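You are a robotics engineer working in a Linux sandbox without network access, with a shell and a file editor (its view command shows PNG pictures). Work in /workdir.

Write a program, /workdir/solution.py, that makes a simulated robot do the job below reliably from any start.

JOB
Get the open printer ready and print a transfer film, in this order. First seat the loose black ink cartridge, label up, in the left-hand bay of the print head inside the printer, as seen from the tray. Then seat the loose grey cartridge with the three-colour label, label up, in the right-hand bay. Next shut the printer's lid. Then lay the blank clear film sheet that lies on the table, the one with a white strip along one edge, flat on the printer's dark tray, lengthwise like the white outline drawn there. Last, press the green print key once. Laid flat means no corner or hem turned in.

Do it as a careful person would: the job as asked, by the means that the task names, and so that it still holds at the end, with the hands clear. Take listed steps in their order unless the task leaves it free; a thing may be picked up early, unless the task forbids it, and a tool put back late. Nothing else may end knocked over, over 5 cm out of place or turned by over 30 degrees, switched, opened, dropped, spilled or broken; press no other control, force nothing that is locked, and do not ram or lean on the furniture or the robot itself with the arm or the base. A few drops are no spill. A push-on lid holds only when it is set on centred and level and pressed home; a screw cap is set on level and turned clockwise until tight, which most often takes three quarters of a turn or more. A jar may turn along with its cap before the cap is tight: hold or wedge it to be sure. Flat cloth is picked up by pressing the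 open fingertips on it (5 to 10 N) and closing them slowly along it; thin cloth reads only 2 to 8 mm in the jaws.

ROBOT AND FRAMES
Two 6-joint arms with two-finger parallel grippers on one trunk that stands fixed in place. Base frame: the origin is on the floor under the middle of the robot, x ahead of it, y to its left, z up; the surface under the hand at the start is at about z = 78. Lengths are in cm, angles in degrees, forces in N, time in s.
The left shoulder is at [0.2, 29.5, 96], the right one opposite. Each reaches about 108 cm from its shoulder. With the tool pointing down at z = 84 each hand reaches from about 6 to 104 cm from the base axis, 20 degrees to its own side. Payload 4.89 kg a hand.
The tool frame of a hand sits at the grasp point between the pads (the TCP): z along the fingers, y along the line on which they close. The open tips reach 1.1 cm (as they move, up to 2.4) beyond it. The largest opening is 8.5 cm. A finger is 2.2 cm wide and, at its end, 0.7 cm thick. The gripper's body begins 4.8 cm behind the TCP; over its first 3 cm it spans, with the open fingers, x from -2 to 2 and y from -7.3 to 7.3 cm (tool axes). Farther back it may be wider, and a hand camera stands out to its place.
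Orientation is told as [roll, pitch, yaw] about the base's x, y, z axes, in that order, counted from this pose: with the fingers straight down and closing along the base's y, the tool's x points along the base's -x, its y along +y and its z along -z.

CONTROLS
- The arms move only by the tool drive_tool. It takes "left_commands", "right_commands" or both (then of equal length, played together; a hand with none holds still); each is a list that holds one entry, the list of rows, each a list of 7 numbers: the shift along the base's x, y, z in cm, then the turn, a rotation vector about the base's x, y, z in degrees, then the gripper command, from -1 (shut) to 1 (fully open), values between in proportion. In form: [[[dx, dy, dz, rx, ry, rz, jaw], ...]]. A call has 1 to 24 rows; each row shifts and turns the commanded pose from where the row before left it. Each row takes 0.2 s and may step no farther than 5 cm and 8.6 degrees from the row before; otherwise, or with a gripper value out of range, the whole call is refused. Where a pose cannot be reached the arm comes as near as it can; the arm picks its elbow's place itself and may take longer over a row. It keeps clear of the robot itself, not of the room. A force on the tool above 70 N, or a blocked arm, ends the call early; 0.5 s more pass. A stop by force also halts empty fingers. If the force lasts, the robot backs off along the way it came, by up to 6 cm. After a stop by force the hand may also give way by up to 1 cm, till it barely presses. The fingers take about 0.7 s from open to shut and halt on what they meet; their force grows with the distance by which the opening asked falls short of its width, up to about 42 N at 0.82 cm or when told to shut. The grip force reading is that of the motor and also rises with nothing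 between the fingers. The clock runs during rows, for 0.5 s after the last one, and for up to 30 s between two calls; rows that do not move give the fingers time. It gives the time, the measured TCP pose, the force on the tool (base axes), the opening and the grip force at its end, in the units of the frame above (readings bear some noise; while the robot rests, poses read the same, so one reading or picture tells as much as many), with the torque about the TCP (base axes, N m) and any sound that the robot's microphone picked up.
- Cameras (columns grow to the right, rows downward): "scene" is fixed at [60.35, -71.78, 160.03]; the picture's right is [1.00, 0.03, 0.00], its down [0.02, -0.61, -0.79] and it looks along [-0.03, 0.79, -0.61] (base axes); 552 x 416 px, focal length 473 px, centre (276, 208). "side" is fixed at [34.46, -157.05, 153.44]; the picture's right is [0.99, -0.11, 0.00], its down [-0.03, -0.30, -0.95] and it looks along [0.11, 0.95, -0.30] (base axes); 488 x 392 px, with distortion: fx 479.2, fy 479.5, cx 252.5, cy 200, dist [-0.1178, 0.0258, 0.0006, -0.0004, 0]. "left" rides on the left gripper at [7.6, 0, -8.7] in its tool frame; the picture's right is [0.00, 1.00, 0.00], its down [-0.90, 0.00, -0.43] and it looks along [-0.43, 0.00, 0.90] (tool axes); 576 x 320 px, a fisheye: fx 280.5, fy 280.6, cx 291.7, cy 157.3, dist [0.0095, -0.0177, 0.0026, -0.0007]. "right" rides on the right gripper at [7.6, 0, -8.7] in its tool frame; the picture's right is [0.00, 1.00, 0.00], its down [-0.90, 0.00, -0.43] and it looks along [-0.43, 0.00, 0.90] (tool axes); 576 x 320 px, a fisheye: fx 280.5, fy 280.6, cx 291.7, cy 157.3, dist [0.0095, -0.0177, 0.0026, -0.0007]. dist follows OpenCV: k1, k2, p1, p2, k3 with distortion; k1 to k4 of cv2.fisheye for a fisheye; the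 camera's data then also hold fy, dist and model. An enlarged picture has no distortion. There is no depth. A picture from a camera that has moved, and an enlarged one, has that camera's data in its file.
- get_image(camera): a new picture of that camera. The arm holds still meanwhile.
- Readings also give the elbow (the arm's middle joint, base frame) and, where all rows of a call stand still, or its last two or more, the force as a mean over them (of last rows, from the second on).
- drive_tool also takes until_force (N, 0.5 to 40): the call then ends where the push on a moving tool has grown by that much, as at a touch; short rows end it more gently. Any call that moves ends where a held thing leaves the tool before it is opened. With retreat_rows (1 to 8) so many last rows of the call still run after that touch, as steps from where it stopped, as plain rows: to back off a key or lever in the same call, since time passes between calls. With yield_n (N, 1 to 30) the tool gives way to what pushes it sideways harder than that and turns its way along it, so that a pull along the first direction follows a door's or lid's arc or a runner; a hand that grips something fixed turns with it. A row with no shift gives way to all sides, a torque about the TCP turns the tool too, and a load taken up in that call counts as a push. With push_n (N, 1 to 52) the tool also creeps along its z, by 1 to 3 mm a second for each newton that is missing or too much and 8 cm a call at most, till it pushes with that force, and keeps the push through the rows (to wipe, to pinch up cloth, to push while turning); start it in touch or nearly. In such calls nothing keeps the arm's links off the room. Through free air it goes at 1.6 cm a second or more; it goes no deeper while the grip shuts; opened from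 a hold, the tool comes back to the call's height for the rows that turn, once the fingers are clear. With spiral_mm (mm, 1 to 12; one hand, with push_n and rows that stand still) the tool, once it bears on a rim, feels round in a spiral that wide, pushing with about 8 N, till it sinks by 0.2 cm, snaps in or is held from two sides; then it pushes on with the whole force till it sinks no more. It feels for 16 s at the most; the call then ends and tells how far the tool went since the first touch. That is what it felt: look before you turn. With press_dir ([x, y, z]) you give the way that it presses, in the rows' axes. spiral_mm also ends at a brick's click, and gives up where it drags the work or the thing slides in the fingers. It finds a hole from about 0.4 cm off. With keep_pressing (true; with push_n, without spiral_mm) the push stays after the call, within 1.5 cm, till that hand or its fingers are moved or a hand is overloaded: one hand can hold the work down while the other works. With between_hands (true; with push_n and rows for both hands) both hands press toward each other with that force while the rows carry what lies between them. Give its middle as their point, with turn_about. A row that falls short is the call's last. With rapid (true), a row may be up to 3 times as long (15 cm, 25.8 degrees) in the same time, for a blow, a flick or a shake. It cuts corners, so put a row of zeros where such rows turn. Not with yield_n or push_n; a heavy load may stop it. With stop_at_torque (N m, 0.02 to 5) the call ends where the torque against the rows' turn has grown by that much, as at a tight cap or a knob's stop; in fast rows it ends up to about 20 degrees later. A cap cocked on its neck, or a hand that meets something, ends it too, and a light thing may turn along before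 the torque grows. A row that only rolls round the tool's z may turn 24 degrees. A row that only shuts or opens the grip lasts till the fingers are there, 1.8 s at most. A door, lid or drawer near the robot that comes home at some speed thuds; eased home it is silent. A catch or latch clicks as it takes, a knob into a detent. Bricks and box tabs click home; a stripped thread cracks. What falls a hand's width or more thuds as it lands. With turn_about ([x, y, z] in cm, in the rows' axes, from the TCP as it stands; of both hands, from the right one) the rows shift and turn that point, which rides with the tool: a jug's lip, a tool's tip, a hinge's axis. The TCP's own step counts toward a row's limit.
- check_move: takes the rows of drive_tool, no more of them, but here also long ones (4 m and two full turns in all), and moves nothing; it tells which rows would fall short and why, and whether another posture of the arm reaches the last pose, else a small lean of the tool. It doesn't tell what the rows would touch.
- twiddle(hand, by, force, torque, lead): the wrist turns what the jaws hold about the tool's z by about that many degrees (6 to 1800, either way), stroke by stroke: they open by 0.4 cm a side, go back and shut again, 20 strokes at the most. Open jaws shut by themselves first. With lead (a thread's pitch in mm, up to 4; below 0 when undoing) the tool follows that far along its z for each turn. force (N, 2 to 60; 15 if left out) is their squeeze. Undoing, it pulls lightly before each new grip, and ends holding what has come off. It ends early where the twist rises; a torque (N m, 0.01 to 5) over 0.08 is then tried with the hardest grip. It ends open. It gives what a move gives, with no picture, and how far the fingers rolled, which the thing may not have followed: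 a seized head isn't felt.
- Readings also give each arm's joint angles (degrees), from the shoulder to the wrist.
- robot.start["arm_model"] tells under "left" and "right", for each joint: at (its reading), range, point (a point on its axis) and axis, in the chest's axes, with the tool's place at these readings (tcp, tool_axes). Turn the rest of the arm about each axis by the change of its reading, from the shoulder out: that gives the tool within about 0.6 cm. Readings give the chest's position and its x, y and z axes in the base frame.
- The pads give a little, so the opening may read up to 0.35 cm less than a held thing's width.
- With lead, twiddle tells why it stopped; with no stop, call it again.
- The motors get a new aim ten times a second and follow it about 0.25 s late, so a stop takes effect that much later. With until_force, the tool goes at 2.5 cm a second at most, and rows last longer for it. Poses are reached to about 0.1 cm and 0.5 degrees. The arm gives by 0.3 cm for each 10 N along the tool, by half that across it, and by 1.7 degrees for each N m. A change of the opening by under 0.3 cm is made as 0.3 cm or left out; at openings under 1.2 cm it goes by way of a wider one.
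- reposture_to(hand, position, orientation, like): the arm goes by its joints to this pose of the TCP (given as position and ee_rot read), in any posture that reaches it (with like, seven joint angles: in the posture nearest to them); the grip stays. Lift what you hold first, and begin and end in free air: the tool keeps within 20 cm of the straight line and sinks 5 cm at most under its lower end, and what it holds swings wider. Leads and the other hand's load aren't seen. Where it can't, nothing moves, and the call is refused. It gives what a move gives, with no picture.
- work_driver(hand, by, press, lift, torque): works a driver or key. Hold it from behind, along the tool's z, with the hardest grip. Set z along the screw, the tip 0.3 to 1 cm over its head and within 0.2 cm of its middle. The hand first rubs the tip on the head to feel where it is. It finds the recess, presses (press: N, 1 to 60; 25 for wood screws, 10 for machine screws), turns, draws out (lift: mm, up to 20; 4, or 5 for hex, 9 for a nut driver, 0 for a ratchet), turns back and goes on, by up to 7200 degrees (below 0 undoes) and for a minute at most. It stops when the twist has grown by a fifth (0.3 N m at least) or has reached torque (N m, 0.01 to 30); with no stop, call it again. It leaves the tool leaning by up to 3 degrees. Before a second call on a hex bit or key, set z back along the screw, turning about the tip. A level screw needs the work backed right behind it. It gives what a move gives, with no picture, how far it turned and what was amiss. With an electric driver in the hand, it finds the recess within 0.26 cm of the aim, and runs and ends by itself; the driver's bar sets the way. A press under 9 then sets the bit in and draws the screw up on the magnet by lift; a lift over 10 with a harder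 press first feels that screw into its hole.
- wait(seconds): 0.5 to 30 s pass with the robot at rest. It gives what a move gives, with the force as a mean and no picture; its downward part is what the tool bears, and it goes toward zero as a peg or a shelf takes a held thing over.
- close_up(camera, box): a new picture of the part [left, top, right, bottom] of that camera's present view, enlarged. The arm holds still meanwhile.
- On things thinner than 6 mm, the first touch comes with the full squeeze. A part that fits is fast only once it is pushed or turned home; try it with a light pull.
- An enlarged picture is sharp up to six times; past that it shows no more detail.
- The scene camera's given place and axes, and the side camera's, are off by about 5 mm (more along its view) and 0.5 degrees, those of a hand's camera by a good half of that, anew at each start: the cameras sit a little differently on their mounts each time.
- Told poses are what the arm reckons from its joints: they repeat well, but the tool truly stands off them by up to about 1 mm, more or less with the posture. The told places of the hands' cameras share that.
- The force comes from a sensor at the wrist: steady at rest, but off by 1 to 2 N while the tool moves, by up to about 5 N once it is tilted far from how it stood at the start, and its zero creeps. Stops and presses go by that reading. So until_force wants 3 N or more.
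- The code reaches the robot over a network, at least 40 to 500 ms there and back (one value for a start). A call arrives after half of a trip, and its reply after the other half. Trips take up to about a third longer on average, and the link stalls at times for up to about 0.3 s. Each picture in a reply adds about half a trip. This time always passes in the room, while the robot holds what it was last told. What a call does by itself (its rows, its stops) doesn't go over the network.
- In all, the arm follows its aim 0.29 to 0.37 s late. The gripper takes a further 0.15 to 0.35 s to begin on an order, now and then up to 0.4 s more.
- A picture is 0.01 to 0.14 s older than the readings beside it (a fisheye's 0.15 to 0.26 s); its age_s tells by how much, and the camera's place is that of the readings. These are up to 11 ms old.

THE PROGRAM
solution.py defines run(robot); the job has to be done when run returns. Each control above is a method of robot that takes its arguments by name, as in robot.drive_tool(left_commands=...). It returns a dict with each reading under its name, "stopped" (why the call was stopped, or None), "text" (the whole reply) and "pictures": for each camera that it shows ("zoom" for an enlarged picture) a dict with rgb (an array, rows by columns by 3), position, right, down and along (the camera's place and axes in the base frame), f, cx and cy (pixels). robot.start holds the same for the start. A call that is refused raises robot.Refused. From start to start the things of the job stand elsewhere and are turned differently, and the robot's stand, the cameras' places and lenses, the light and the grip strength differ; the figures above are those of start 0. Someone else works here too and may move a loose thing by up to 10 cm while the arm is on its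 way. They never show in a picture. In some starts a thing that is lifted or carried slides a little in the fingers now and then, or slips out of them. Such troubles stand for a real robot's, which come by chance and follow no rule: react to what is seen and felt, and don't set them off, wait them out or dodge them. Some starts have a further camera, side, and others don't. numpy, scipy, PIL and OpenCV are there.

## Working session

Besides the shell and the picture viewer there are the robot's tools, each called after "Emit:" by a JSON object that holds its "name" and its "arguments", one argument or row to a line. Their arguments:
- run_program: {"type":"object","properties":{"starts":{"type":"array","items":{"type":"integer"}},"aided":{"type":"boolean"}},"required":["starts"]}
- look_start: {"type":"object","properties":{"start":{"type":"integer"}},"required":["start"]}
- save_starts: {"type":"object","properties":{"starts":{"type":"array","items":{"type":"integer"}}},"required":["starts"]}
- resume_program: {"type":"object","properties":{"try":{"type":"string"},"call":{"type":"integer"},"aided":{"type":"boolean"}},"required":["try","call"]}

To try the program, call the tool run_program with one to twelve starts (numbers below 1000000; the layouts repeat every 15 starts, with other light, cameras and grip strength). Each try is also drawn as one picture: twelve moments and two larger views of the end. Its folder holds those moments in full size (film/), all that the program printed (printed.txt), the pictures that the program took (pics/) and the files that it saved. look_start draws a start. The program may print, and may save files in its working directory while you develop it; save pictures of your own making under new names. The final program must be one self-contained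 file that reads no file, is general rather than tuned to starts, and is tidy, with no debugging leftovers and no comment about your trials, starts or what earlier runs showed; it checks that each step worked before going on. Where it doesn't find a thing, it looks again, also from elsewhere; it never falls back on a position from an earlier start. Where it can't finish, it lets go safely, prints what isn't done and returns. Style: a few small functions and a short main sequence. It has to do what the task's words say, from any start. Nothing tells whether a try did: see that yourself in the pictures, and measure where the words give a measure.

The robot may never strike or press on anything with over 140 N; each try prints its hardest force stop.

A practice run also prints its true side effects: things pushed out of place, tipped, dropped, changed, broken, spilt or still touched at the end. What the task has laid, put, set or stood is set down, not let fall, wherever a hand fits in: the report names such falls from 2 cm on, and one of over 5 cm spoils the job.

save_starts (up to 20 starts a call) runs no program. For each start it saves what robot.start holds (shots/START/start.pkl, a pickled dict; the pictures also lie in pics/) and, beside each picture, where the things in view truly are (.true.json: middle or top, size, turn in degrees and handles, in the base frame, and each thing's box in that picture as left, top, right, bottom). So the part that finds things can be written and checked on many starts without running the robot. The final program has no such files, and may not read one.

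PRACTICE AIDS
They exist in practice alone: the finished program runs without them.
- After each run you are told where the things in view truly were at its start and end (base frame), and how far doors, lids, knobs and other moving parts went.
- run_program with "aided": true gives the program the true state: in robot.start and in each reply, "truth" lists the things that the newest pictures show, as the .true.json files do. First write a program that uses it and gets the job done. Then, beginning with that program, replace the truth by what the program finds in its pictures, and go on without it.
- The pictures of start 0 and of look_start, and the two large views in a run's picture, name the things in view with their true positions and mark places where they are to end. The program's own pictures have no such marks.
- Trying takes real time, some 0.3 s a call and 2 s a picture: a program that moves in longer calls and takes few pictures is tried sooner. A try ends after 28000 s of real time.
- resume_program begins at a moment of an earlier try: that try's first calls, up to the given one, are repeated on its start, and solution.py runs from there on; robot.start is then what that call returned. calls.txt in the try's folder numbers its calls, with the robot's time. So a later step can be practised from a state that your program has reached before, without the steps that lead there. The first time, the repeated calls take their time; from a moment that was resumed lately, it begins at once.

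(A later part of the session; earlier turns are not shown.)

Emit:
{"name": "run_program", "arguments": {
  "starts": [79,80,81,82,83,84,85,86,87,88,89,90],
  "aided": false
}}

```text
start 79: the program ran to its end; ended at 458 s after 220 calls; force stops 0; side effects: none; picture: runs/034_start79/film.png
truly, at the start (base frame, cm): black ink cartridge middle [49.0, 25.0, 80.9], turned -90.0 degrees; black cartridge bay top [89.8, 13.0, 84.0], turned -90.0 degrees; colour ink cartridge middle [47.3, 43.7, 80.9], turned 173.0 degrees; colour cartridge bay top [89.8, 6.0, 84.0], turned -90.0 degrees; printer lid middle [101.0, -1.0, 101.8], turned to 105.0 degrees (shut 0.0, open 105.0); blank film middle [35.0, -1.0, 78.0], its own corners [[45.5, -15.8, 78.0], [24.5, -15.8, 78.0], [24.5, 13.8, 78.0], [45.5, 13.8, 78.0]], 100% lying open; printer tray top [68.5, -1.0, 81.5], turned -90.0 degrees; print key middle [62.0, -18.2, 83.1], slid to -0.0 (shut 0.0, open 0.2)
truly, at the end (base frame, cm): black ink cartridge middle [89.9, 12.9, 86.9], turned -90.0 degrees; colour ink cartridge middle [89.8, 5.9, 86.9], turned -90.0 degrees; colour cartridge bay top [89.8, 6.0, 84.0], turned -90.0 degrees; printer lid middle [90.4, -1.0, 92.4], turned to -0.0 degrees (shut 0.0, open 105.0); blank film middle [68.4, -1.0, 81.5], its own corners [[53.6, -11.5, 81.5], [53.5, 9.4, 81.5], [83.2, 9.6, 81.5], [83.3, -11.4, 81.5]], 100% lying open; printer tray top [68.6, -1.0, 81.5], turned -90.0 degrees; print key middle [62.0, -18.2, 83.1], slid to -0.0 (shut 0.0, open 0.2); printer tray middle [68.6, -1.0, 81.1], slid to 0.06 (shut 0.0, open 34.8); power key middle [55.0, -18.2, 83.1], slid to -0.0 (shut 0.0, open 0.2); clean key middle [69.0, -18.2,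 83.1], slid to -0.0 (shut 0.0, open 0.2); plant spray bottle trigger middle [76.4, 27.0, 96.0], turned to -0.0 degrees (shut 0.0, open 20.0); print head middle [91.8, 9.5, 84.7], slid to 0.01 (shut 0.0, open 21.0); plant spray bottle middle [79.5, 27.0, 89.2], turned 0.0 degrees; dryer switch middle [65.5, -35.5, 83.6], turned to -11.0 degrees (shut -11.0, open 11.0); craft dryer middle [66.5, -35.5, 80.6], turned -90.0 degrees
truly, parts that move: printer lid turns from 0 (shut) to 105 (open) degrees: 105 at the start, -0 to 105 on the way, -0 at the end; print key slides from 0 (shut) to 2 (open) mm: -0 at the start, -0 to 1.2 on the way, -0 at the end; plant spray bottle trigger turns from 0 (shut) to 20 (open) degrees: -0 at the start, -0 to -0 on the way, -0 at the end; printer tray slides from 0 (shut) to 348 (open) mm: 0 at the start, 0 to 280.7 on the way, 0.6 at the end; clean key slides from 0 (shut) to 2 (open) mm: -0 at the start, -0 to -0 on the way, -0 at the end; power key slides from 0 (shut) to 2 (open) mm: -0 at the start, -0 to -0 on the way, -0 at the end; print head slides from 0 (shut) to 210 (open) mm: 0 at the start, 0 to 209.7 on the way, 0.1 at the end; dryer switch turns from -11 (shut) to 11 (open) degrees: -11 at the start, -11 to -11 on the way, -11 at the end
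The film is printed.

start 80: the program ran to its end; ended at 417 s after 223 calls; force stops 0; side effects: none; picture: runs/034_start80/film.png
truly, at the start (base frame, cm): black ink cartridge middle [45.5, 27.0, 80.9], turned 20.0 degrees; black cartridge bay top [89.8, 18.0, 84.0], turned -90.0 degrees; colour ink cartridge middle [31.8, 19.5, 80.9], turned -94.0 degrees; colour cartridge bay top [89.8, 11.0, 84.0], turned -90.0 degrees; printer lid middle [101.0, 4.0, 101.8], turned to 105.0 degrees (shut 0.0, open 105.0); blank film middle [35.0, 4.0, 78.0], its own corners [[45.5, -10.9, 78.0], [24.5, -10.8, 78.0], [24.5, 18.9, 78.0], [45.5, 18.8, 78.0]], 100% lying open; printer tray top [68.5, 4.0, 81.5], turned -90.0 degrees; print key middle [62.0, -13.3, 83.1], slid to -0.0 (shut 0.0, open 0.2)
truly, at the end (base frame, cm): black ink cartridge middle [89.8, 17.9, 86.9], turned -90.0 degrees; colour ink cartridge middle [89.8, 11.0, 86.9], turned -90.0 degrees; colour cartridge bay top [89.8, 10.9, 84.0], turned -90.0 degrees; printer lid middle [90.4, 4.0, 92.4], turned to -0.0 degrees (shut 0.0, open 105.0); blank film middle [68.7, 4.1, 81.5], its own corners [[53.8, -6.5, 81.5], [53.8, 14.5, 81.5], [83.5, 14.6, 81.5], [83.5, -6.4, 81.5]], 100% lying open; printer tray top [68.6, 4.0, 81.5], turned -90.0 degrees; print key middle [62.0, -13.3, 83.1], slid to -0.0 (shut 0.0, open 0.2); printer tray middle [68.6, 4.0, 81.1], slid to 0.06 (shut 0.0, open 34.8); power key middle [55.0, -13.3, 83.1], slid to -0.0 (shut 0.0, open 0.2); clean key middle [69.0, -13.3, 83.1], slid to -0.0 (shut 0.0, open 0.2); plant spray bottle trigger middle [76.4, 32.0, 96.0], turned to -0.0 degrees (shut 0.0, open 20.0); print head middle [91.8, 14.4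, 84.7], slid to 0.04 (shut 0.0, open 21.0); plant spray bottle middle [79.5, 32.0, 89.2], turned 0.0 degrees; dryer switch middle [65.5, -30.5, 83.6], turned to -11.0 degrees (shut -11.0, open 11.0); craft dryer middle [66.5, -30.5, 80.6], turned -90.0 degrees
truly, parts that move: printer lid turns from 0 (shut) to 105 (open) degrees: 105 at the start, -0 to 105 on the way, -0 at the end; print key slides from 0 (shut) to 2 (open) mm: -0 at the start, -0 to 1.3 on the way, -0 at the end; printer tray slides from 0 (shut) to 348 (open) mm: 0 at the start, 0 to 278.9 on the way, 0.6 at the end; plant spray bottle trigger turns from 0 (shut) to 20 (open) degrees: -0 at the start, -0 to -0 on the way, -0 at the end; clean key slides from 0 (shut) to 2 (open) mm: -0 at the start, -0 to -0 on the way, -0 at the end; power key slides from 0 (shut) to 2 (open) mm: -0 at the start, -0 to -0 on the way, -0 at the end; print head slides from 0 (shut) to 210 (open) mm: 0 at the start, 0 to 201.4 on the way, 0.4 at the end; dryer switch turns from -11 (shut) to 11 (open) degrees: -11 at the start, -11 to -11 on the way, -11 at the end
The film is printed.

start 81: the program ran to its end; ended at 537 s after 264 calls; force stops 0; side effects: none; picture: runs/034_start81/film.png
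truly, at the start (base frame, cm): black ink cartridge middle [33.1, 25.5, 80.9], turned 137.0 degrees; black cartridge bay top [84.8, 18.0, 84.0], turned -90.0 degrees; colour ink cartridge middle [25.5, 25.1, 80.9], turned 134.0 degrees; colour cartridge bay top [84.8, 11.0, 84.0], turned -90.0 degrees; printer lid middle [96.0, 4.0, 101.8], turned to 105.0 degrees (shut 0.0, open 105.0); blank film middle [30.0, 4.0, 78.0], its own corners [[40.5, -10.9, 78.0], [19.5, -10.9, 78.0], [19.5, 18.8, 78.0], [40.5, 18.8, 78.0]], 100% lying open; printer tray top [63.5, 4.0, 81.5], turned -90.0 degrees; print key middle [57.0, -13.3, 83.1], slid to -0.0 (shut 0.0, open 0.2); plant spray bottle trigger middle [71.4, 32.0, 96.0], turned to -0.0 degrees (shut 0.0, open 20.0)
truly, at the end (base frame, cm): black ink cartridge middle [84.8, 17.9, 86.9], turned -90.0 degrees; colour ink cartridge middle [84.9, 11.0, 86.9], turned -90.0 degrees; colour cartridge bay top [84.8, 11.0, 84.0], turned -90.0 degrees; printer lid middle [85.4, 4.0, 92.4], turned to -0.0 degrees (shut 0.0, open 105.0); blank film middle [63.4, 4.0, 81.5], its own corners [[48.6, -6.5, 81.5], [48.6, 14.5, 81.5], [78.3, 14.5, 81.5], [78.3, -6.5, 81.5]], 100% lying open; printer tray top [63.6, 4.0, 81.5], turned -90.0 degrees; print key middle [57.0, -13.3, 83.1], slid to -0.0 (shut 0.0, open 0.2); printer tray middle [63.6, 4.0, 81.1], slid to 0.08 (shut 0.0, open 34.8); power key middle [50.0, -13.3, 83.1], slid to -0.0 (shut 0.0, open 0.2); clean key middle [64.0, -13.3, 83.1], slid to -0.0 (shut 0.0, open 0.2); plant spray bottle trigger middle [71.4, 32.0, 96.0], turned to -0.0 degrees (shut 0.0, open 20.0); plant spray bottle middle [74.5, 32.0, 89.2], turned 0.0 degrees; print head middle [86.8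, 14.5, 84.7], slid to 0.02 (shut 0.0, open 21.0); dryer switch middle [60.5, -30.5, 83.6], turned to -11.0 degrees (shut -11.0, open 11.0); craft dryer middle [61.5, -30.5, 80.6], turned -90.0 degrees
truly, parts that move: printer lid turns from 0 (shut) to 105 (open) degrees: 105 at the start, -0 to 105 on the way, -0 at the end; print key slides from 0 (shut) to 2 (open) mm: -0 at the start, -0 to 1.3 on the way, -0 at the end; plant spray bottle trigger turns from 0 (shut) to 20 (open) degrees: -0 at the start, -0 to -0 on the way, -0 at the end; printer tray slides from 0 (shut) to 348 (open) mm: 0 at the start, 0 to 284.7 on the way, 0.8 at the end; clean key slides from 0 (shut) to 2 (open) mm: -0 at the start, -0 to -0 on the way, -0 at the end; power key slides from 0 (shut) to 2 (open) mm: -0 at the start, -0 to -0 on the way, -0 at the end; print head slides from 0 (shut) to 210 (open) mm: 0 at the start, 0 to 209.8 on the way, 0.2 at the end; dryer switch turns from -11 (shut) to 11 (open) degrees: -11 at the start, -11 to -11 on the way, -11 at the end
seat_cartridge: the hand was stopped: stopped in row 9 (left hand): the held thing left the tool; the commanded pose is now the measured one
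The film is printed.

start 82: the program ran to its end; ended at 471 s after 210 calls; force stops 0; side effects: none; picture: runs/034_start82/film.png
truly, at the start (base frame, cm): black ink cartridge middle [38.4, 34.8, 80.9], turned 7.0 degrees; black cartridge bay top [84.8, 18.0, 84.0], turned -90.0 degrees; colour ink cartridge middle [30.4, 24.2, 80.9], turned -58.0 degrees; colour cartridge bay top [84.8, 11.0, 84.0], turned -90.0 degrees; printer lid middle [96.0, 4.0, 101.8], turned to 105.0 degrees (shut 0.0, open 105.0); blank film middle [30.0, 4.0, 78.0], its own corners [[40.5, -10.9, 78.0], [19.5, -10.9, 78.0], [19.5, 18.8, 78.0], [40.5, 18.8, 78.0]], 100% lying open; printer tray top [63.5, 4.0, 81.5], turned -90.0 degrees; print key middle [57.0, -13.3, 83.1], slid to -0.0 (shut 0.0, open 0.2); plant spray bottle trigger middle [71.4, 32.0, 96.0], turned to -0.0 degrees (shut 0.0, open 20.0)
truly, at the end (base frame, cm): black ink cartridge middle [84.8, 17.9, 86.9], turned -90.0 degrees; colour ink cartridge middle [84.9, 11.0, 86.9], turned -90.0 degrees; colour cartridge bay top [84.8, 10.9, 84.0], turned -90.0 degrees; printer lid middle [85.4, 4.0, 92.4], turned to -0.0 degrees (shut 0.0, open 105.0); blank film middle [63.8, 4.1, 81.5], its own corners [[48.9, -6.3, 81.5], [49.1, 14.7, 81.5], [78.8, 14.4, 81.5], [78.6, -6.6, 81.5]], 100% lying open; printer tray top [63.6, 4.0, 81.5], turned -90.0 degrees; print key middle [57.0, -13.3, 83.1], slid to -0.0 (shut 0.0, open 0.2); printer tray middle [63.6, 4.0, 81.1], slid to 0.08 (shut 0.0, open 34.8); power key middle [50.0, -13.3, 83.1], slid to -0.0 (shut 0.0, open 0.2); clean key middle [64.0, -13.3, 83.1], slid to -0.0 (shut 0.0, open 0.2); plant spray bottle trigger middle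 [71.4, 32.0, 96.0], turned to -0.0 degrees (shut 0.0, open 20.0); plant spray bottle middle [74.5, 32.0, 89.2], turned 0.0 degrees; print head middle [86.8, 14.4, 84.7], slid to 0.04 (shut 0.0, open 21.0); dryer switch middle [60.5, -30.5, 83.6], turned to -11.0 degrees (shut -11.0, open 11.0); craft dryer middle [61.5, -30.5, 80.6], turned -90.0 degrees
truly, parts that move: printer lid turns from 0 (shut) to 105 (open) degrees: 105 at the start, -0 to 105 on the way, -0 at the end; print key slides from 0 (shut) to 2 (open) mm: -0 at the start, -0 to 1.2 on the way, -0 at the end; plant spray bottle trigger turns from 0 (shut) to 20 (open) degrees: -0 at the start, -0 to -0 on the way, -0 at the end; printer tray slides from 0 (shut) to 348 (open) mm: 0 at the start, 0 to 282.2 on the way, 0.8 at the end; clean key slides from 0 (shut) to 2 (open) mm: -0 at the start, -0 to -0 on the way, -0 at the end; power key slides from 0 (shut) to 2 (open) mm: -0 at the start, -0 to -0 on the way, -0 at the end; print head slides from 0 (shut) to 210 (open) mm: 0 at the start, 0 to 208.6 on the way, 0.4 at the end; dryer switch turns from -11 (shut) to 11 (open) degrees: -11 at the start, -11 to -11 on the way, -11 at the end
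The film is printed.

start 83: the program ran to its end; ended at 426 s after 223 calls; force stops 0; side effects: none; picture: runs/034_start83/film.png
truly, at the start (base frame, cm): black ink cartridge middle [41.5, 28.3, 80.9], turned -84.0 degrees; black cartridge bay top [84.8, 13.0, 84.0], turned -90.0 degrees; colour ink cartridge middle [34.5, 36.3, 80.9], turned -95.0 degrees; colour cartridge bay top [84.8, 6.0, 84.0], turned -90.0 degrees; printer lid middle [96.0, -1.0, 101.8], turned to 105.0 degrees (shut 0.0, open 105.0); blank film middle [30.0, -1.0, 78.0], its own corners [[40.5, -15.8, 78.0], [19.5, -15.8, 78.0], [19.5, 13.8, 78.0], [40.5, 13.8, 78.0]], 100% lying open; printer tray top [63.5, -1.0, 81.5], turned -90.0 degrees; print key middle [57.0, -18.2, 83.1], slid to -0.0 (shut 0.0, open 0.2); plant spray bottle trigger middle [71.4, 27.0, 96.0], turned to -0.0 degrees (shut 0.0, open 20.0); power key middle [50.0, -18.2, 83.1], slid to -0.0 (shut 0.0, open 0.2); lamp arm middle [90.3, 38.7, 122.6], turned to 0.0 degrees (shut 0.0, open 80.0)
truly, at the end (base frame, cm): black ink cartridge middle [84.8, 12.9, 86.9], turned -90.0 degrees; colour ink cartridge middle [84.8, 6.1, 86.9], turned -90.0 degrees; colour cartridge bay top [84.8, 6.0, 84.0], turned -90.0 degrees; printer lid middle [85.4, -1.0, 92.4], turned to -0.0 degrees (shut 0.0, open 105.0); blank film middle [63.6, -1.1, 81.5], its own corners [[48.8, -11.7, 81.5], [48.7, 9.3, 81.5], [78.4, 9.5, 81.5], [78.5, -11.4, 81.5]], 100% lying open; printer tray top [63.6, -1.0, 81.5], turned -90.0 degrees; print key middle [57.0, -18.2, 83.1], slid to -0.0 (shut 0.0, open 0.2); printer tray middle [63.6, -1.0, 81.1], slid to 0.06 (shut 0.0, open 34.8); power key middle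 [50.0, -18.2, 83.1], slid to -0.0 (shut 0.0, open 0.2); clean key middle [64.0, -18.2, 83.1], slid to -0.0 (shut 0.0, open 0.2); plant spray bottle trigger middle [71.4, 27.0, 96.0], turned to -0.0 degrees (shut 0.0, open 20.0); plant spray bottle middle [74.5, 27.0, 89.2], turned 0.0 degrees; print head middle [86.8, 9.5, 84.7], slid to 0.04 (shut 0.0, open 21.0); dryer switch middle [60.5, -35.5, 83.6], turned to -11.0 degrees (shut -11.0, open 11.0); craft dryer middle [61.5, -35.5, 80.6], turned -90.0 degrees
truly, parts that move: printer lid turns from 0 (shut) to 105 (open) degrees: 105 at the start, -0 to 105 on the way, -0 at the end; print key slides from 0 (shut) to 2 (open) mm: -0 at the start, -0 to 1.3 on the way, -0 at the end; plant spray bottle trigger turns from 0 (shut) to 20 (open) degrees: -0 at the start, -0 to -0 on the way, -0 at the end; power key slides from 0 (shut) to 2 (open) mm: -0 at the start, -0 to -0 on the way, -0 at the end; lamp arm turns from 0 (shut) to 80 (open) degrees: 0 at the start, 0 to 0 on the way, 0 at the end; printer tray slides from 0 (shut) to 348 (open) mm: 0 at the start, 0 to 281.7 on the way, 0.6 at the end; clean key slides from 0 (shut) to 2 (open) mm: -0 at the start, -0 to -0 on the way, -0 at the end; print head slides from 0 (shut) to 210 (open) mm: 0 at the start, 0 to 207 on the way, 0.4 at the end
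The film is printed.

start 84: the program ran to its end; ended at 814 s after 370 calls; force stops 0; side effects: none; picture: runs/034_start84/film.png
truly, at the start (base frame, cm): black ink cartridge middle [38.9, 30.7, 80.9], turned 93.0 degrees; black cartridge bay top [84.8, 13.0, 84.0], turned -90.0 degrees; colour ink cartridge middle [36.9, 22.9, 80.9], turned -158.0 degrees; colour cartridge bay top [84.8, 6.0, 84.0], turned -90.0 degrees; printer lid middle [96.0, -1.0, 101.8], turned to 105.0 degrees (shut 0.0, open 105.0); blank film middle [30.0, -1.0, 78.0], its own corners [[40.5, -15.9, 78.0], [19.5, -15.9, 78.0], [19.5, 13.8, 78.0], [40.5, 13.8, 78.0]], 100% lying open; printer tray top [63.5, -1.0, 81.5], turned -90.0 degrees; print key middle [57.0, -18.3, 83.1], slid to -0.0 (shut 0.0, open 0.2); plant spray bottle trigger middle [71.4, 27.0, 96.0], turned to -0.0 degrees (shut 0.0, open 20.0)
truly, at the end (base frame, cm): black ink cartridge middle [84.9, 13.0, 86.9], turned -90.0 degrees; colour ink cartridge middle [84.8, 6.0, 86.9], turned -90.0 degrees; colour cartridge bay top [84.8, 5.9, 84.0], turned -90.0 degrees; printer lid middle [85.4, -1.0, 92.4], turned to -0.0 degrees (shut 0.0, open 105.0); blank film middle [63.4, -0.9, 81.5], its own corners [[48.6, -11.4, 81.5], [48.5, 9.6, 81.5], [78.2, 9.7, 81.5], [78.3, -11.3, 81.5]], 100% lying open; printer tray top [63.6, -1.0, 81.5], turned -90.0 degrees; print key middle [57.0, -18.3, 83.1], slid to -0.0 (shut 0.0, open 0.2); printer tray middle [63.6, -1.0, 81.1], slid to 0.07 (shut 0.0, open 34.8); power key middle [50.0, -18.3, 83.1], slid to -0.0 (shut 0.0, open 0.2); clean key middle [64.0, -18.3, 83.1], slid to -0.0 (shut 0.0, open 0.2); plant spray bottle trigger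 middle [71.4, 27.0, 96.0], turned to -0.0 degrees (shut 0.0, open 20.0); plant spray bottle middle [74.5, 27.0, 89.2], turned 0.0 degrees; print head middle [86.8, 9.4, 84.7], slid to 0.04 (shut 0.0, open 21.0); dryer switch middle [60.5, -35.5, 83.6], turned to -11.0 degrees (shut -11.0, open 11.0); craft dryer middle [61.5, -35.5, 80.6], turned -90.0 degrees
truly, parts that move: printer lid turns from 0 (shut) to 105 (open) degrees: 105 at the start, -0 to 105 on the way, -0 at the end; print key slides from 0 (shut) to 2 (open) mm: -0 at the start, -0 to 1.3 on the way, -0 at the end; plant spray bottle trigger turns from 0 (shut) to 20 (open) degrees: -0 at the start, -0 to -0 on the way, -0 at the end; printer tray slides from 0 (shut) to 348 (open) mm: 0 at the start, 0 to 280.1 on the way, 0.7 at the end; clean key slides from 0 (shut) to 2 (open) mm: -0 at the start, -0 to -0 on the way, -0 at the end; power key slides from 0 (shut) to 2 (open) mm: -0 at the start, -0 to -0 on the way, -0 at the end; print head slides from 0 (shut) to 210 (open) mm: 0 at the start, 0 to 209.7 on the way, 0.4 at the end; dryer switch turns from -11 (shut) to 11 (open) degrees: -11 at the start, -11 to -11 on the way, -11 at the end
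seat_cartridge: the hand was stopped: stopped in row 10 (left hand): the held thing left the tool; the commanded pose is now the measured one
seat_cartridge: the hand was stopped: stopped in row 17 (left hand): the held thing left the tool; the commanded pose is now the measured one
seat_cartridge: the fingers met something on their way down
The film is printed.

start 85: the program ran to its end; ended at 423 s after 225 calls; force stops 0; side effects: none; picture: runs/034_start85/film.png
truly, at the start (base frame, cm): black ink cartridge middle [45.7, 34.9, 80.9], turned 90.0 degrees; black cartridge bay top [89.8, 18.0, 84.0], turned -90.0 degrees; colour ink cartridge middle [42.7, 47.6, 80.9], turned -16.0 degrees; colour cartridge bay top [89.8, 11.0, 84.0], turned -90.0 degrees; printer lid middle [101.0, 4.0, 101.8], turned to 105.0 degrees (shut 0.0, open 105.0); blank film middle [35.0, 4.0, 78.0], its own corners [[45.5, -10.9, 78.0], [24.5, -10.9, 78.0], [24.5, 18.8, 78.0], [45.5, 18.8, 78.0]], 100% lying open; printer tray top [68.5, 4.0, 81.5], turned -90.0 degrees; print key middle [62.0, -13.3, 83.1], slid to -0.0 (shut 0.0, open 0.2)
truly, at the end (base frame, cm): black ink cartridge middle [89.7, 18.0, 86.9], turned -90.0 degrees; colour ink cartridge middle [89.8, 11.0, 86.9], turned -90.0 degrees; colour cartridge bay top [89.8, 11.0, 84.0], turned -90.0 degrees; printer lid middle [90.4, 4.0, 92.4], turned to -0.0 degrees (shut 0.0, open 105.0); blank film middle [68.5, 4.1, 81.5], its own corners [[53.7, -6.4, 81.5], [53.7, 14.6, 81.5], [83.4, 14.5, 81.5], [83.4, -6.5, 81.5]], 100% lying open; printer tray top [68.6, 4.0, 81.5], turned -90.0 degrees; print key middle [62.0, -13.3, 83.1], slid to -0.0 (shut 0.0, open 0.2); printer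 tray middle [68.6, 4.0, 81.1], slid to 0.08 (shut 0.0, open 34.8); power key middle [55.0, -13.3, 83.1], slid to -0.0 (shut 0.0, open 0.2); clean key middle [69.0, -13.3, 83.1], slid to -0.0 (shut 0.0, open 0.2); plant spray bottle trigger middle [76.4, 32.0, 96.0], turned to -0.0 degrees (shut 0.0, open 20.0); plant spray bottle middle [79.5, 32.0, 89.2], turned 0.0 degrees; print head middle [91.8, 14.5, 84.7], slid to 0.02 (shut 0.0, open 21.0); dryer switch middle [65.5, -30.5, 83.6], turned to -11.0 degrees (shut -11.0, open 11.0); craft dryer middle [66.5, -30.5, 80.6], turned -90.0 degrees
truly, parts that move: printer lid turns from 0 (shut) to 105 (open) degrees: 105 at the start, -0 to 105 on the way, -0 at the end; print key slides from 0 (shut) to 2 (open) mm: -0 at the start, -0 to 1.1 on the way, -0 at the end; printer tray slides from 0 (shut) to 348 (open) mm: 0 at the start, 0 to 275.3 on the way, 0.8 at the end; plant spray bottle trigger turns from 0 (shut) to 20 (open) degrees: -0 at the start, -0 to -0 on the way, -0 at the end; clean key slides from 0 (shut) to 2 (open) mm: -0 at the start, -0 to -0 on the way, -0 at the end; power key slides from 0 (shut) to 2 (open) mm: -0 at the start, -0 to -0 on the way, -0 at the end; print head slides from 0 (shut) to 210 (open) mm: 0 at the start, 0 to 208.6 on the way, 0.2 at the end; dryer switch turns from -11 (shut) to 11 (open) degrees: -11 at the start, -11 to -11 on the way, -11 at the end
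The film is printed.

start 86: the program ran to its end; ended at 444 s after 220 calls; force stops 0; side effects: none; picture: runs/034_start86/film.png
truly, at the start (base frame, cm): black ink cartridge middle [41.1, 34.8, 80.9], turned 141.0 degrees; black cartridge bay top [84.8, 18.0, 84.0], turned -90.0 degrees; colour ink cartridge middle [33.8, 19.3, 80.9], turned -128.0 degrees; colour cartridge bay top [84.8, 11.0, 84.0], turned -90.0 degrees; printer lid middle [96.0, 4.0, 101.8], turned to 105.0 degrees (shut 0.0, open 105.0); blank film middle [30.0, 3.9, 78.0], its own corners [[40.5, -10.9, 78.0], [19.5, -10.9, 78.0], [19.5, 18.8, 78.0], [40.5, 18.8, 78.0]], 100% lying open; printer tray top [63.5, 4.0, 81.5], turned -90.0 degrees; print key middle [57.0, -13.3, 83.1], slid to -0.0 (shut 0.0, open 0.2)
truly, at the end (base frame, cm): black ink cartridge middle [84.8, 18.0, 86.9], turned -90.0 degrees; colour ink cartridge middle [84.8, 11.0, 86.9], turned -90.0 degrees; printer lid middle [85.4, 4.0, 92.4], turned to -0.0 degrees (shut 0.0, open 105.0); blank film middle [63.7, 4.0, 81.5], its own corners [[48.8, -6.5, 81.5], [48.9, 14.5, 81.5], [78.6, 14.4, 81.5], [78.5, -6.5, 81.5]], 100% lying open; printer tray top [63.6, 4.0, 81.5], turned -90.0 degrees; print key middle [57.0, -13.3, 83.1], slid to -0.0 (shut 0.0, open 0.2); printer tray middle [63.6, 4.0, 81.1], slid to 0.08 (shut 0.0, open 34.8); power key middle [50.0, -13.3, 83.1], slid to -0.0 (shut 0.0, open 0.2); clean key middle [64.0, -13.3, 83.1], slid to -0.0 (shut 0.0, open 0.2); plant spray bottle trigger middle [71.4, 32.0, 96.0], turned to -0.0 degrees (shut 0.0, open 20.0); plant spray bottle middle [74.5, 32.0, 89.2], turned 0.0 degrees; print head middle [86.8, 14.4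, 84.7], slid to 0.04 (shut 0.0, open 21.0); dryer switch middle [60.5, -30.5, 83.6], turned to -11.0 degrees (shut -11.0, open 11.0); craft dryer middle [61.5, -30.5, 80.6], turned -90.0 degrees
truly, parts that move: printer lid turns from 0 (shut) to 105 (open) degrees: 105 at the start, -0 to 105 on the way, -0 at the end; print key slides from 0 (shut) to 2 (open) mm: -0 at the start, -0 to 1.3 on the way, -0 at the end; plant spray bottle trigger turns from 0 (shut) to 20 (open) degrees: -0 at the start, -0 to -0 on the way, -0 at the end; printer tray slides from 0 (shut) to 348 (open) mm: 0 at the start, 0 to 273.8 on the way, 0.8 at the end; clean key slides from 0 (shut) to 2 (open) mm: -0 at the start, -0 to -0 on the way, -0 at the end; power key slides from 0 (shut) to 2 (open) mm: -0 at the start, -0 to -0 on the way, -0 at the end; print head slides from 0 (shut) to 210 (open) mm: 0 at the start, 0 to 209.7 on the way, 0.4 at the end; dryer switch turns from -11 (shut) to 11 (open) degrees: -11 at the start, -11 to -11 on the way, -11 at the end
The film is printed.

start 87: the program ran to its end; ended at 448 s after 220 calls; force stops 0; side effects: none; picture: runs/034_start87/film.png
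truly, at the start (base frame, cm): black ink cartridge middle [40.4, 32.1, 80.9], turned -135.0 degrees; black cartridge bay top [84.8, 13.0, 84.0], turned -90.0 degrees; colour ink cartridge middle [30.5, 37.4, 80.9], turned 24.0 degrees; colour cartridge bay top [84.8, 6.0, 84.0], turned -90.0 degrees; printer lid middle [96.0, -1.0, 101.8], turned to 105.0 degrees (shut 0.0, open 105.0); blank film middle [30.0, -1.0, 78.0], its own corners [[40.5, -15.8, 78.0], [19.5, -15.8, 78.0], [19.5, 13.8, 78.0], [40.5, 13.8, 78.0]], 100% lying open; printer tray top [63.5, -1.0, 81.5], turned -90.0 degrees; print key middle [57.0, -18.2, 83.1], slid to -0.0 (shut 0.0, open 0.2)
truly, at the end (base frame, cm): black ink cartridge middle [84.9, 13.0, 86.9], turned -90.0 degrees; black cartridge bay top [84.8, 13.0, 84.0], turned -90.0 degrees; colour ink cartridge middle [84.9, 6.1, 86.9], turned -90.0 degrees; colour cartridge bay top [84.8, 6.0, 84.0], turned -90.0 degrees; printer lid middle [85.4, -1.0, 92.4], turned to -0.0 degrees (shut 0.0, open 105.0); blank film middle [63.6, -0.9, 81.5], its own corners [[48.6, -11.3, 81.5], [48.8, 9.7, 81.5], [78.5, 9.5, 81.5], [78.3, -11.5, 81.5]], 100% lying open; printer tray top [63.6, -1.0, 81.5], turned -90.0 degrees; print key middle [57.0, -18.2, 83.1], slid to -0.0 (shut 0.0, open 0.2); printer tray middle [63.6, -1.0, 81.1], slid to 0.07 (shut 0.0, open 34.8); power key middle [50.0, -18.2, 83.1], slid to -0.0 (shut 0.0, open 0.2); clean key middle [64.0, -18.2, 83.1], slid to -0.0 (shut 0.0, open 0.2); plant spray bottle trigger middle [71.4, 27.0, 96.0], turned to -0.0 degrees (shut 0.0, open 20.0); print head middle [86.8, 9.5, 84.7], slid to 0.04 (shut 0.0, open 21.0); plant spray bottle middle [74.5, 27.0, 89.2],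 turned 0.0 degrees; dryer switch middle [60.5, -35.5, 83.6], turned to -11.0 degrees (shut -11.0, open 11.0); craft dryer middle [61.5, -35.5, 80.6], turned -90.0 degrees
truly, parts that move: printer lid turns from 0 (shut) to 105 (open) degrees: 105 at the start, -0 to 105 on the way, -0 at the end; print key slides from 0 (shut) to 2 (open) mm: -0 at the start, -0 to 1.3 on the way, -0 at the end; plant spray bottle trigger turns from 0 (shut) to 20 (open) degrees: -0 at the start, -0 to -0 on the way, -0 at the end; printer tray slides from 0 (shut) to 348 (open) mm: 0 at the start, 0 to 274.1 on the way, 0.7 at the end; clean key slides from 0 (shut) to 2 (open) mm: -0 at the start, -0 to -0 on the way, -0 at the end; power key slides from 0 (shut) to 2 (open) mm: -0 at the start, -0 to -0 on the way, -0 at the end; print head slides from 0 (shut) to 210 (open) mm: 0 at the start, 0 to 209.7 on the way, 0.4 at the end; dryer switch turns from -11 (shut) to 11 (open) degrees: -11 at the start, -11 to -11 on the way, -11 at the end
The film is printed.

start 88: the program ran to its end; ended at 420 s after 226 calls; force stops 0; side effects: none; picture: runs/034_start88/film.png
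truly, at the start (base frame, cm): black ink cartridge middle [46.3, 30.1, 80.9], turned -138.0 degrees; black cartridge bay top [89.8, 13.0, 84.0], turned -90.0 degrees; colour ink cartridge middle [44.7, 37.9, 80.9], turned 104.0 degrees; colour cartridge bay top [89.8, 6.0, 84.0], turned -90.0 degrees; printer lid middle [101.0, -1.0, 101.8], turned to 105.0 degrees (shut 0.0, open 105.0); blank film middle [35.0, -1.0, 78.0], its own corners [[45.5, -15.8, 78.0], [24.5, -15.8, 78.0], [24.5, 13.8, 78.0], [45.5, 13.8, 78.0]], 100% lying open; printer tray top [68.5, -1.0, 81.5], turned -90.0 degrees; print key middle [62.0, -18.2, 83.1], slid to -0.0 (shut 0.0, open 0.2)
truly, at the end (base frame, cm): black ink cartridge middle [89.8, 13.0, 86.9], turned -90.0 degrees; colour ink cartridge middle [89.8, 6.0, 86.9], turned -90.0 degrees; colour cartridge bay top [89.8, 6.0, 84.0], turned -90.0 degrees; printer lid middle [90.4, -1.0, 92.4], turned to -0.0 degrees (shut 0.0, open 105.0); blank film middle [68.4, -0.9, 81.5], its own corners [[53.6, -11.4, 81.5], [53.6, 9.6, 81.5], [83.3, 9.5, 81.5], [83.3, -11.5, 81.5]], 100% lying open; printer tray top [68.6, -1.0, 81.5], turned -90.0 degrees; print key middle [62.0, -18.2, 83.1], slid to -0.0 (shut 0.0, open 0.2); printer tray middle [68.6, -1.0, 81.1], slid to 0.07 (shut 0.0, open 34.8); power key middle [55.0, -18.2, 83.1], slid to -0.0 (shut 0.0, open 0.2); clean key middle [69.0, -18.2, 83.1], slid to -0.0 (shut 0.0, open 0.2); plant spray bottle trigger middle [76.4, 27.0, 96.0], turned to -0.0 degrees (shut 0.0, open 20.0); plant spray bottle middle [79.5, 27.0, 89.2], turned 0.0 degrees; print head middle [91.8, 9.5, 84.7], slid to 0.0 (shut 0.0, open 21.0); dryer switch middle [65.5, -35.5, 83.6], turned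 to -11.0 degrees (shut -11.0, open 11.0); craft dryer middle [66.5, -35.5, 80.6], turned -90.0 degrees
truly, parts that move: printer lid turns from 0 (shut) to 105 (open) degrees: 105 at the start, -0 to 105 on the way, -0 at the end; print key slides from 0 (shut) to 2 (open) mm: -0 at the start, -0 to 1.4 on the way, -0 at the end; plant spray bottle trigger turns from 0 (shut) to 20 (open) degrees: -0 at the start, -0 to -0 on the way, -0 at the end; printer tray slides from 0 (shut) to 348 (open) mm: 0 at the start, 0 to 276.6 on the way, 0.7 at the end; clean key slides from 0 (shut) to 2 (open) mm: -0 at the start, -0 to -0 on the way, -0 at the end; power key slides from 0 (shut) to 2 (open) mm: -0 at the start, -0 to -0 on the way, -0 at the end; print head slides from 0 (shut) to 210 (open) mm: 0 at the start, 0 to 208.6 on the way, 0 at the end; dryer switch turns from -11 (shut) to 11 (open) degrees: -11 at the start, -11 to -11 on the way, -11 at the end
The film is printed.

start 89: the program ran to its end; ended at 570 s after 260 calls; force stops 0; side effects: none; picture: runs/034_start89/film.png
truly, at the start (base frame, cm): black ink cartridge middle [30.2, 16.5, 80.9], turned 104.0 degrees; black cartridge bay top [84.8, 13.0, 84.0], turned -90.0 degrees; colour ink cartridge middle [28.3, 33.1, 80.9], turned 90.0 degrees; colour cartridge bay top [84.8, 6.0, 84.0], turned -90.0 degrees; printer lid middle [96.0, -1.0, 101.8], turned to 105.0 degrees (shut 0.0, open 105.0); blank film middle [30.0, -1.0, 78.0], its own corners [[40.5, -15.8, 78.0], [19.5, -15.8, 78.0], [19.5, 13.8, 78.0], [40.5, 13.8, 78.0]], 100% lying open; printer tray top [63.5, -1.0, 81.5], turned -90.0 degrees; print key middle [57.0, -18.2, 83.1], slid to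 -0.0 (shut 0.0, open 0.2)
truly, at the end (base frame, cm): black ink cartridge middle [84.9, 12.9, 86.9], turned -90.0 degrees; colour ink cartridge middle [84.8, 6.1, 86.9], turned -90.0 degrees; printer lid middle [85.4, -1.0, 92.4], turned to -0.0 degrees (shut 0.0, open 105.0); blank film middle [63.5, -1.0, 81.5], its own corners [[48.6, -11.4, 81.5], [48.8, 9.6, 81.5], [78.5, 9.4, 81.5], [78.3, -11.6, 81.5]], 100% lying open; printer tray top [63.6, -1.0, 81.5], turned -90.0 degrees; print key middle [57.0, -18.2, 83.1], slid to -0.0 (shut 0.0, open 0.2); printer tray middle [63.6, -1.0, 81.1], slid to 0.06 (shut 0.0, open 34.8); power key middle [50.0, -18.2, 83.1], slid to -0.0 (shut 0.0, open 0.2); clean key middle [64.0, -18.2, 83.1], slid to -0.0 (shut 0.0, open 0.2); plant spray bottle trigger middle [71.4, 27.0, 96.0], turned to -0.0 degrees (shut 0.0, open 20.0); plant spray bottle middle [74.5, 27.0, 89.2], turned 0.0 degrees; print head middle [86.8, 9.5, 84.7], slid to 0.04 (shut 0.0, open 21.0); dryer switch middle [60.5, -35.5, 83.6], turned to -11.0 degrees (shut -11.0, open 11.0); craft dryer middle [61.5, -35.5, 80.6], turned -90.0 degrees
truly, parts that move: printer lid turns from 0 (shut) to 105 (open) degrees: 105 at the start, -0 to 105 on the way, -0 at the end; print key slides from 0 (shut) to 2 (open) mm: -0 at the start, -0 to 1.4 on the way, -0 at the end; plant spray bottle trigger turns from 0 (shut) to 20 (open) degrees: -0 at the start, -0 to -0 on the way, -0 at the end; printer tray slides from 0 (shut) to 348 (open) mm: 0 at the start, 0 to 268.7 on the way, 0.6 at the end; clean key slides from 0 (shut) to 2 (open) mm: -0 at the start, -0 to -0 on the way, -0 at the end; power key slides from 0 (shut) to 2 (open) mm: -0 at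 the start, -0 to -0 on the way, -0 at the end; print head slides from 0 (shut) to 210 (open) mm: 0 at the start, 0 to 199.3 on the way, 0.4 at the end; dryer switch turns from -11 (shut) to 11 (open) degrees: -11 at the start, -11 to -11 on the way, -11 at the end
seat_cartridge: the hand was stopped: stopped in row 4 (left hand): the held thing left the tool; the commanded pose is now the measured one
The film is printed.

start 90: the program ran to its end; ended at 610 s after 316 calls; force stops 0; side effects: none; picture: runs/034_start90/film.png
truly, at the start (base frame, cm): black ink cartridge middle [42.1, 19.0, 80.9], turned -81.0 degrees; black cartridge bay top [84.8, 13.0, 84.0], turned -90.0 degrees; colour ink cartridge middle [29.2, 29.9, 80.9], turned -144.0 degrees; colour cartridge bay top [84.8, 6.0, 84.0], turned -90.0 degrees; printer lid middle [96.0, -1.0, 101.8], turned to 105.0 degrees (shut 0.0, open 105.0); blank film middle [30.0, -1.0, 78.0], its own corners [[40.5, -15.9, 78.0], [19.5, -15.9, 78.0], [19.5, 13.8, 78.0], [40.5, 13.8, 78.0]], 100% lying open; printer tray top [63.5, -1.0, 81.5], turned -90.0 degrees; print key middle [57.0, -18.3, 83.1], slid to -0.0 (shut 0.0, open 0.2)
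truly, at the end (base frame, cm): black ink cartridge middle [84.7, 13.0, 86.9], turned -90.0 degrees; colour ink cartridge middle [84.8, 6.0, 86.9], turned -90.0 degrees; colour cartridge bay top [84.8, 5.9, 84.0], turned -90.0 degrees; printer lid middle [85.4, -1.0, 92.4], turned to -0.0 degrees (shut 0.0, open 105.0); blank film middle [63.6, -0.9, 81.5], its own corners [[48.7, -11.5, 81.5], [48.7, 9.5, 81.5], [78.4, 9.6, 81.5], [78.4, -11.4, 81.5]], 100% lying open; printer tray top [63.6, -1.0, 81.5], turned -90.0 degrees; print key middle [57.0, -18.3, 83.1], slid to -0.0 (shut 0.0, open 0.2); printer tray middle [63.6, -1.0, 81.1], slid to 0.08 (shut 0.0, open 34.8); power key middle [50.0, -18.3, 83.1], slid to -0.0 (shut 0.0, open 0.2); clean key middle [64.0, -18.3, 83.1], slid to -0.0 (shut 0.0, open 0.2); plant spray bottle trigger middle [71.4, 27.0, 96.0], turned to -0.0 degrees (shut 0.0, open 20.0); plant spray bottle middle [74.5, 27.0, 89.2], turned 0.0 degrees; print head middle [86.8, 9.4, 84.7], slid to 0.04 (shut 0.0, open 21.0); dryer switch middle [60.5, -35.5, 83.6], turned to -11.0 degrees (shut -11.0, open 11.0); craft dryer middle [61.5, -35.5, 80.6], turned -90.0 degrees
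truly, parts that move: printer lid turns from 0 (shut) to 105 (open) degrees: 105 at the start, -0 to 105 on the way, -0 at the end; print key slides from 0 (shut) to 2 (open) mm: -0 at the start, -0 to 1.2 on the way, -0 at the end; plant spray bottle trigger turns from 0 (shut) to 20 (open) degrees: -0 at the start, -0 to -0 on the way, -0 at the end; printer tray slides from 0 (shut) to 348 (open) mm: 0 at the start, 0 to 280.9 on the way, 0.8 at the end; clean key slides from 0 (shut) to 2 (open) mm: -0 at the start, -0 to -0 on the way, -0 at the end; power key slides from 0 (shut) to 2 (open) mm: -0 at the start, -0 to -0 on the way, -0 at the end; print head slides from 0 (shut) to 210 (open) mm: 0 at the start, 0 to 209.8 on the way, 0.4 at the end; dryer switch turns from -11 (shut) to 11 (open) degrees: -11 at the start, -11 to -11 on the way, -11 at the end
seat_cartridge: the hand was stopped: stopped in row 7 (left hand): the held thing left the tool; the commanded pose is now the measured one
seat_cartridge: the hand was stopped: stopped in row 8 (left hand): the held thing left the tool; the commanded pose is now the measured one
lay_film: the hand was stopped: stopped in row 4 (left hand): the held thing left the tool; the commanded pose is now the measured one
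The film is printed.
```

View /workdir/runs/034_start84/film.png

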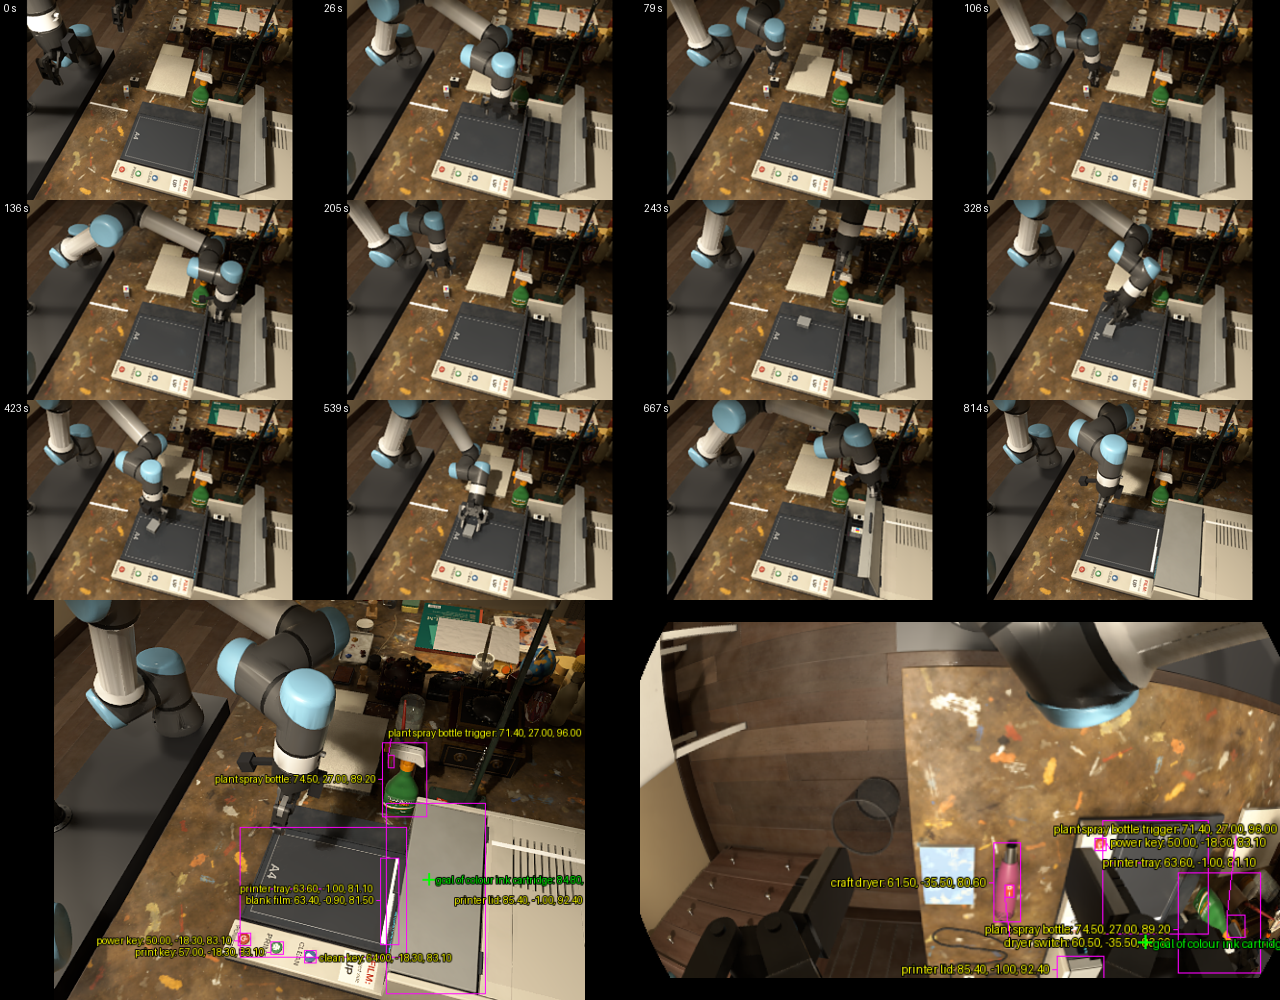

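View /workdir/runs/034_start90/film.png

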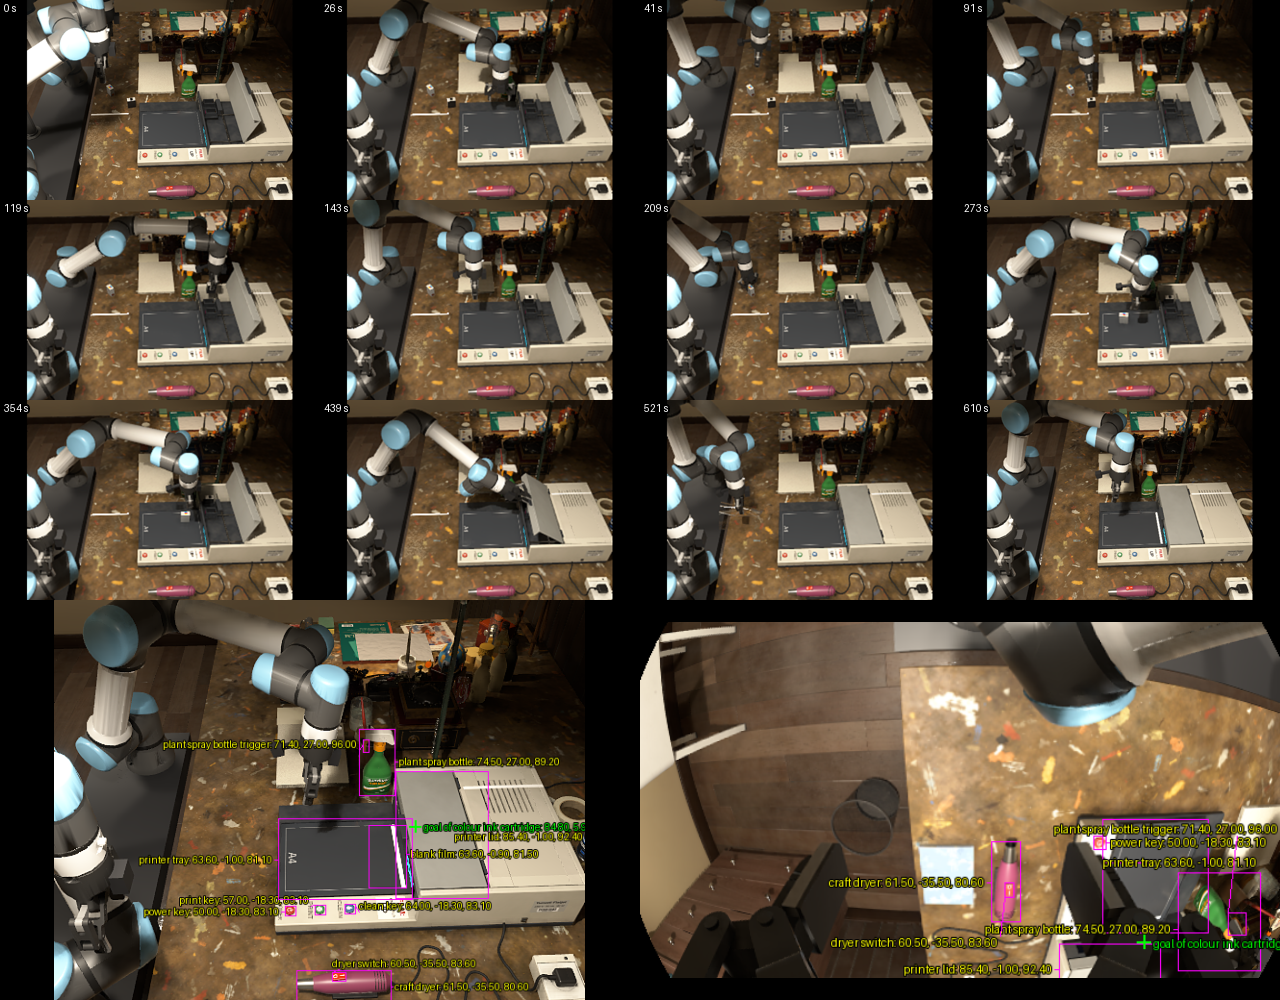

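```bash
cd /workdir && cmp solution.py runs/034_start90/solution.py && cmp solution.py runs/033_start67/solution.py && echo same && grep -c "left the tool" runs/033_start*/printed.txt runs/034_start*/printed.txt | grep -v ":0" ; cat runs/033_start*/printed.txt runs/034_start*/printed.txt | sed -E 's/row [0-9]+/row N/' | sort | uniq -c; head -5 runs/034_start84/calls.txt | cut -c1-200
```

```text
same
runs/033_start71/printed.txt:1
runs/033_start72/printed.txt:4
runs/034_start81/printed.txt:1
runs/034_start84/printed.txt:2
runs/034_start89/printed.txt:1
runs/034_start90/printed.txt:3
     24 The film is printed.
      1 lay_film: the hand was stopped: stopped in row N (left hand): the held thing left the tool; the commanded pose is now the measured one
      1 seat_cartridge: the fingers met something on their way down
     11 seat_cartridge: the hand was stopped: stopped in row N (left hand): the held thing left the tool; the commanded pose is now the measured one
1 2.8 s drive_tool
2 4.5 s drive_tool
3 5.6 s wait
4 5.7 s get_image
5 7.7 s drive_tool
```

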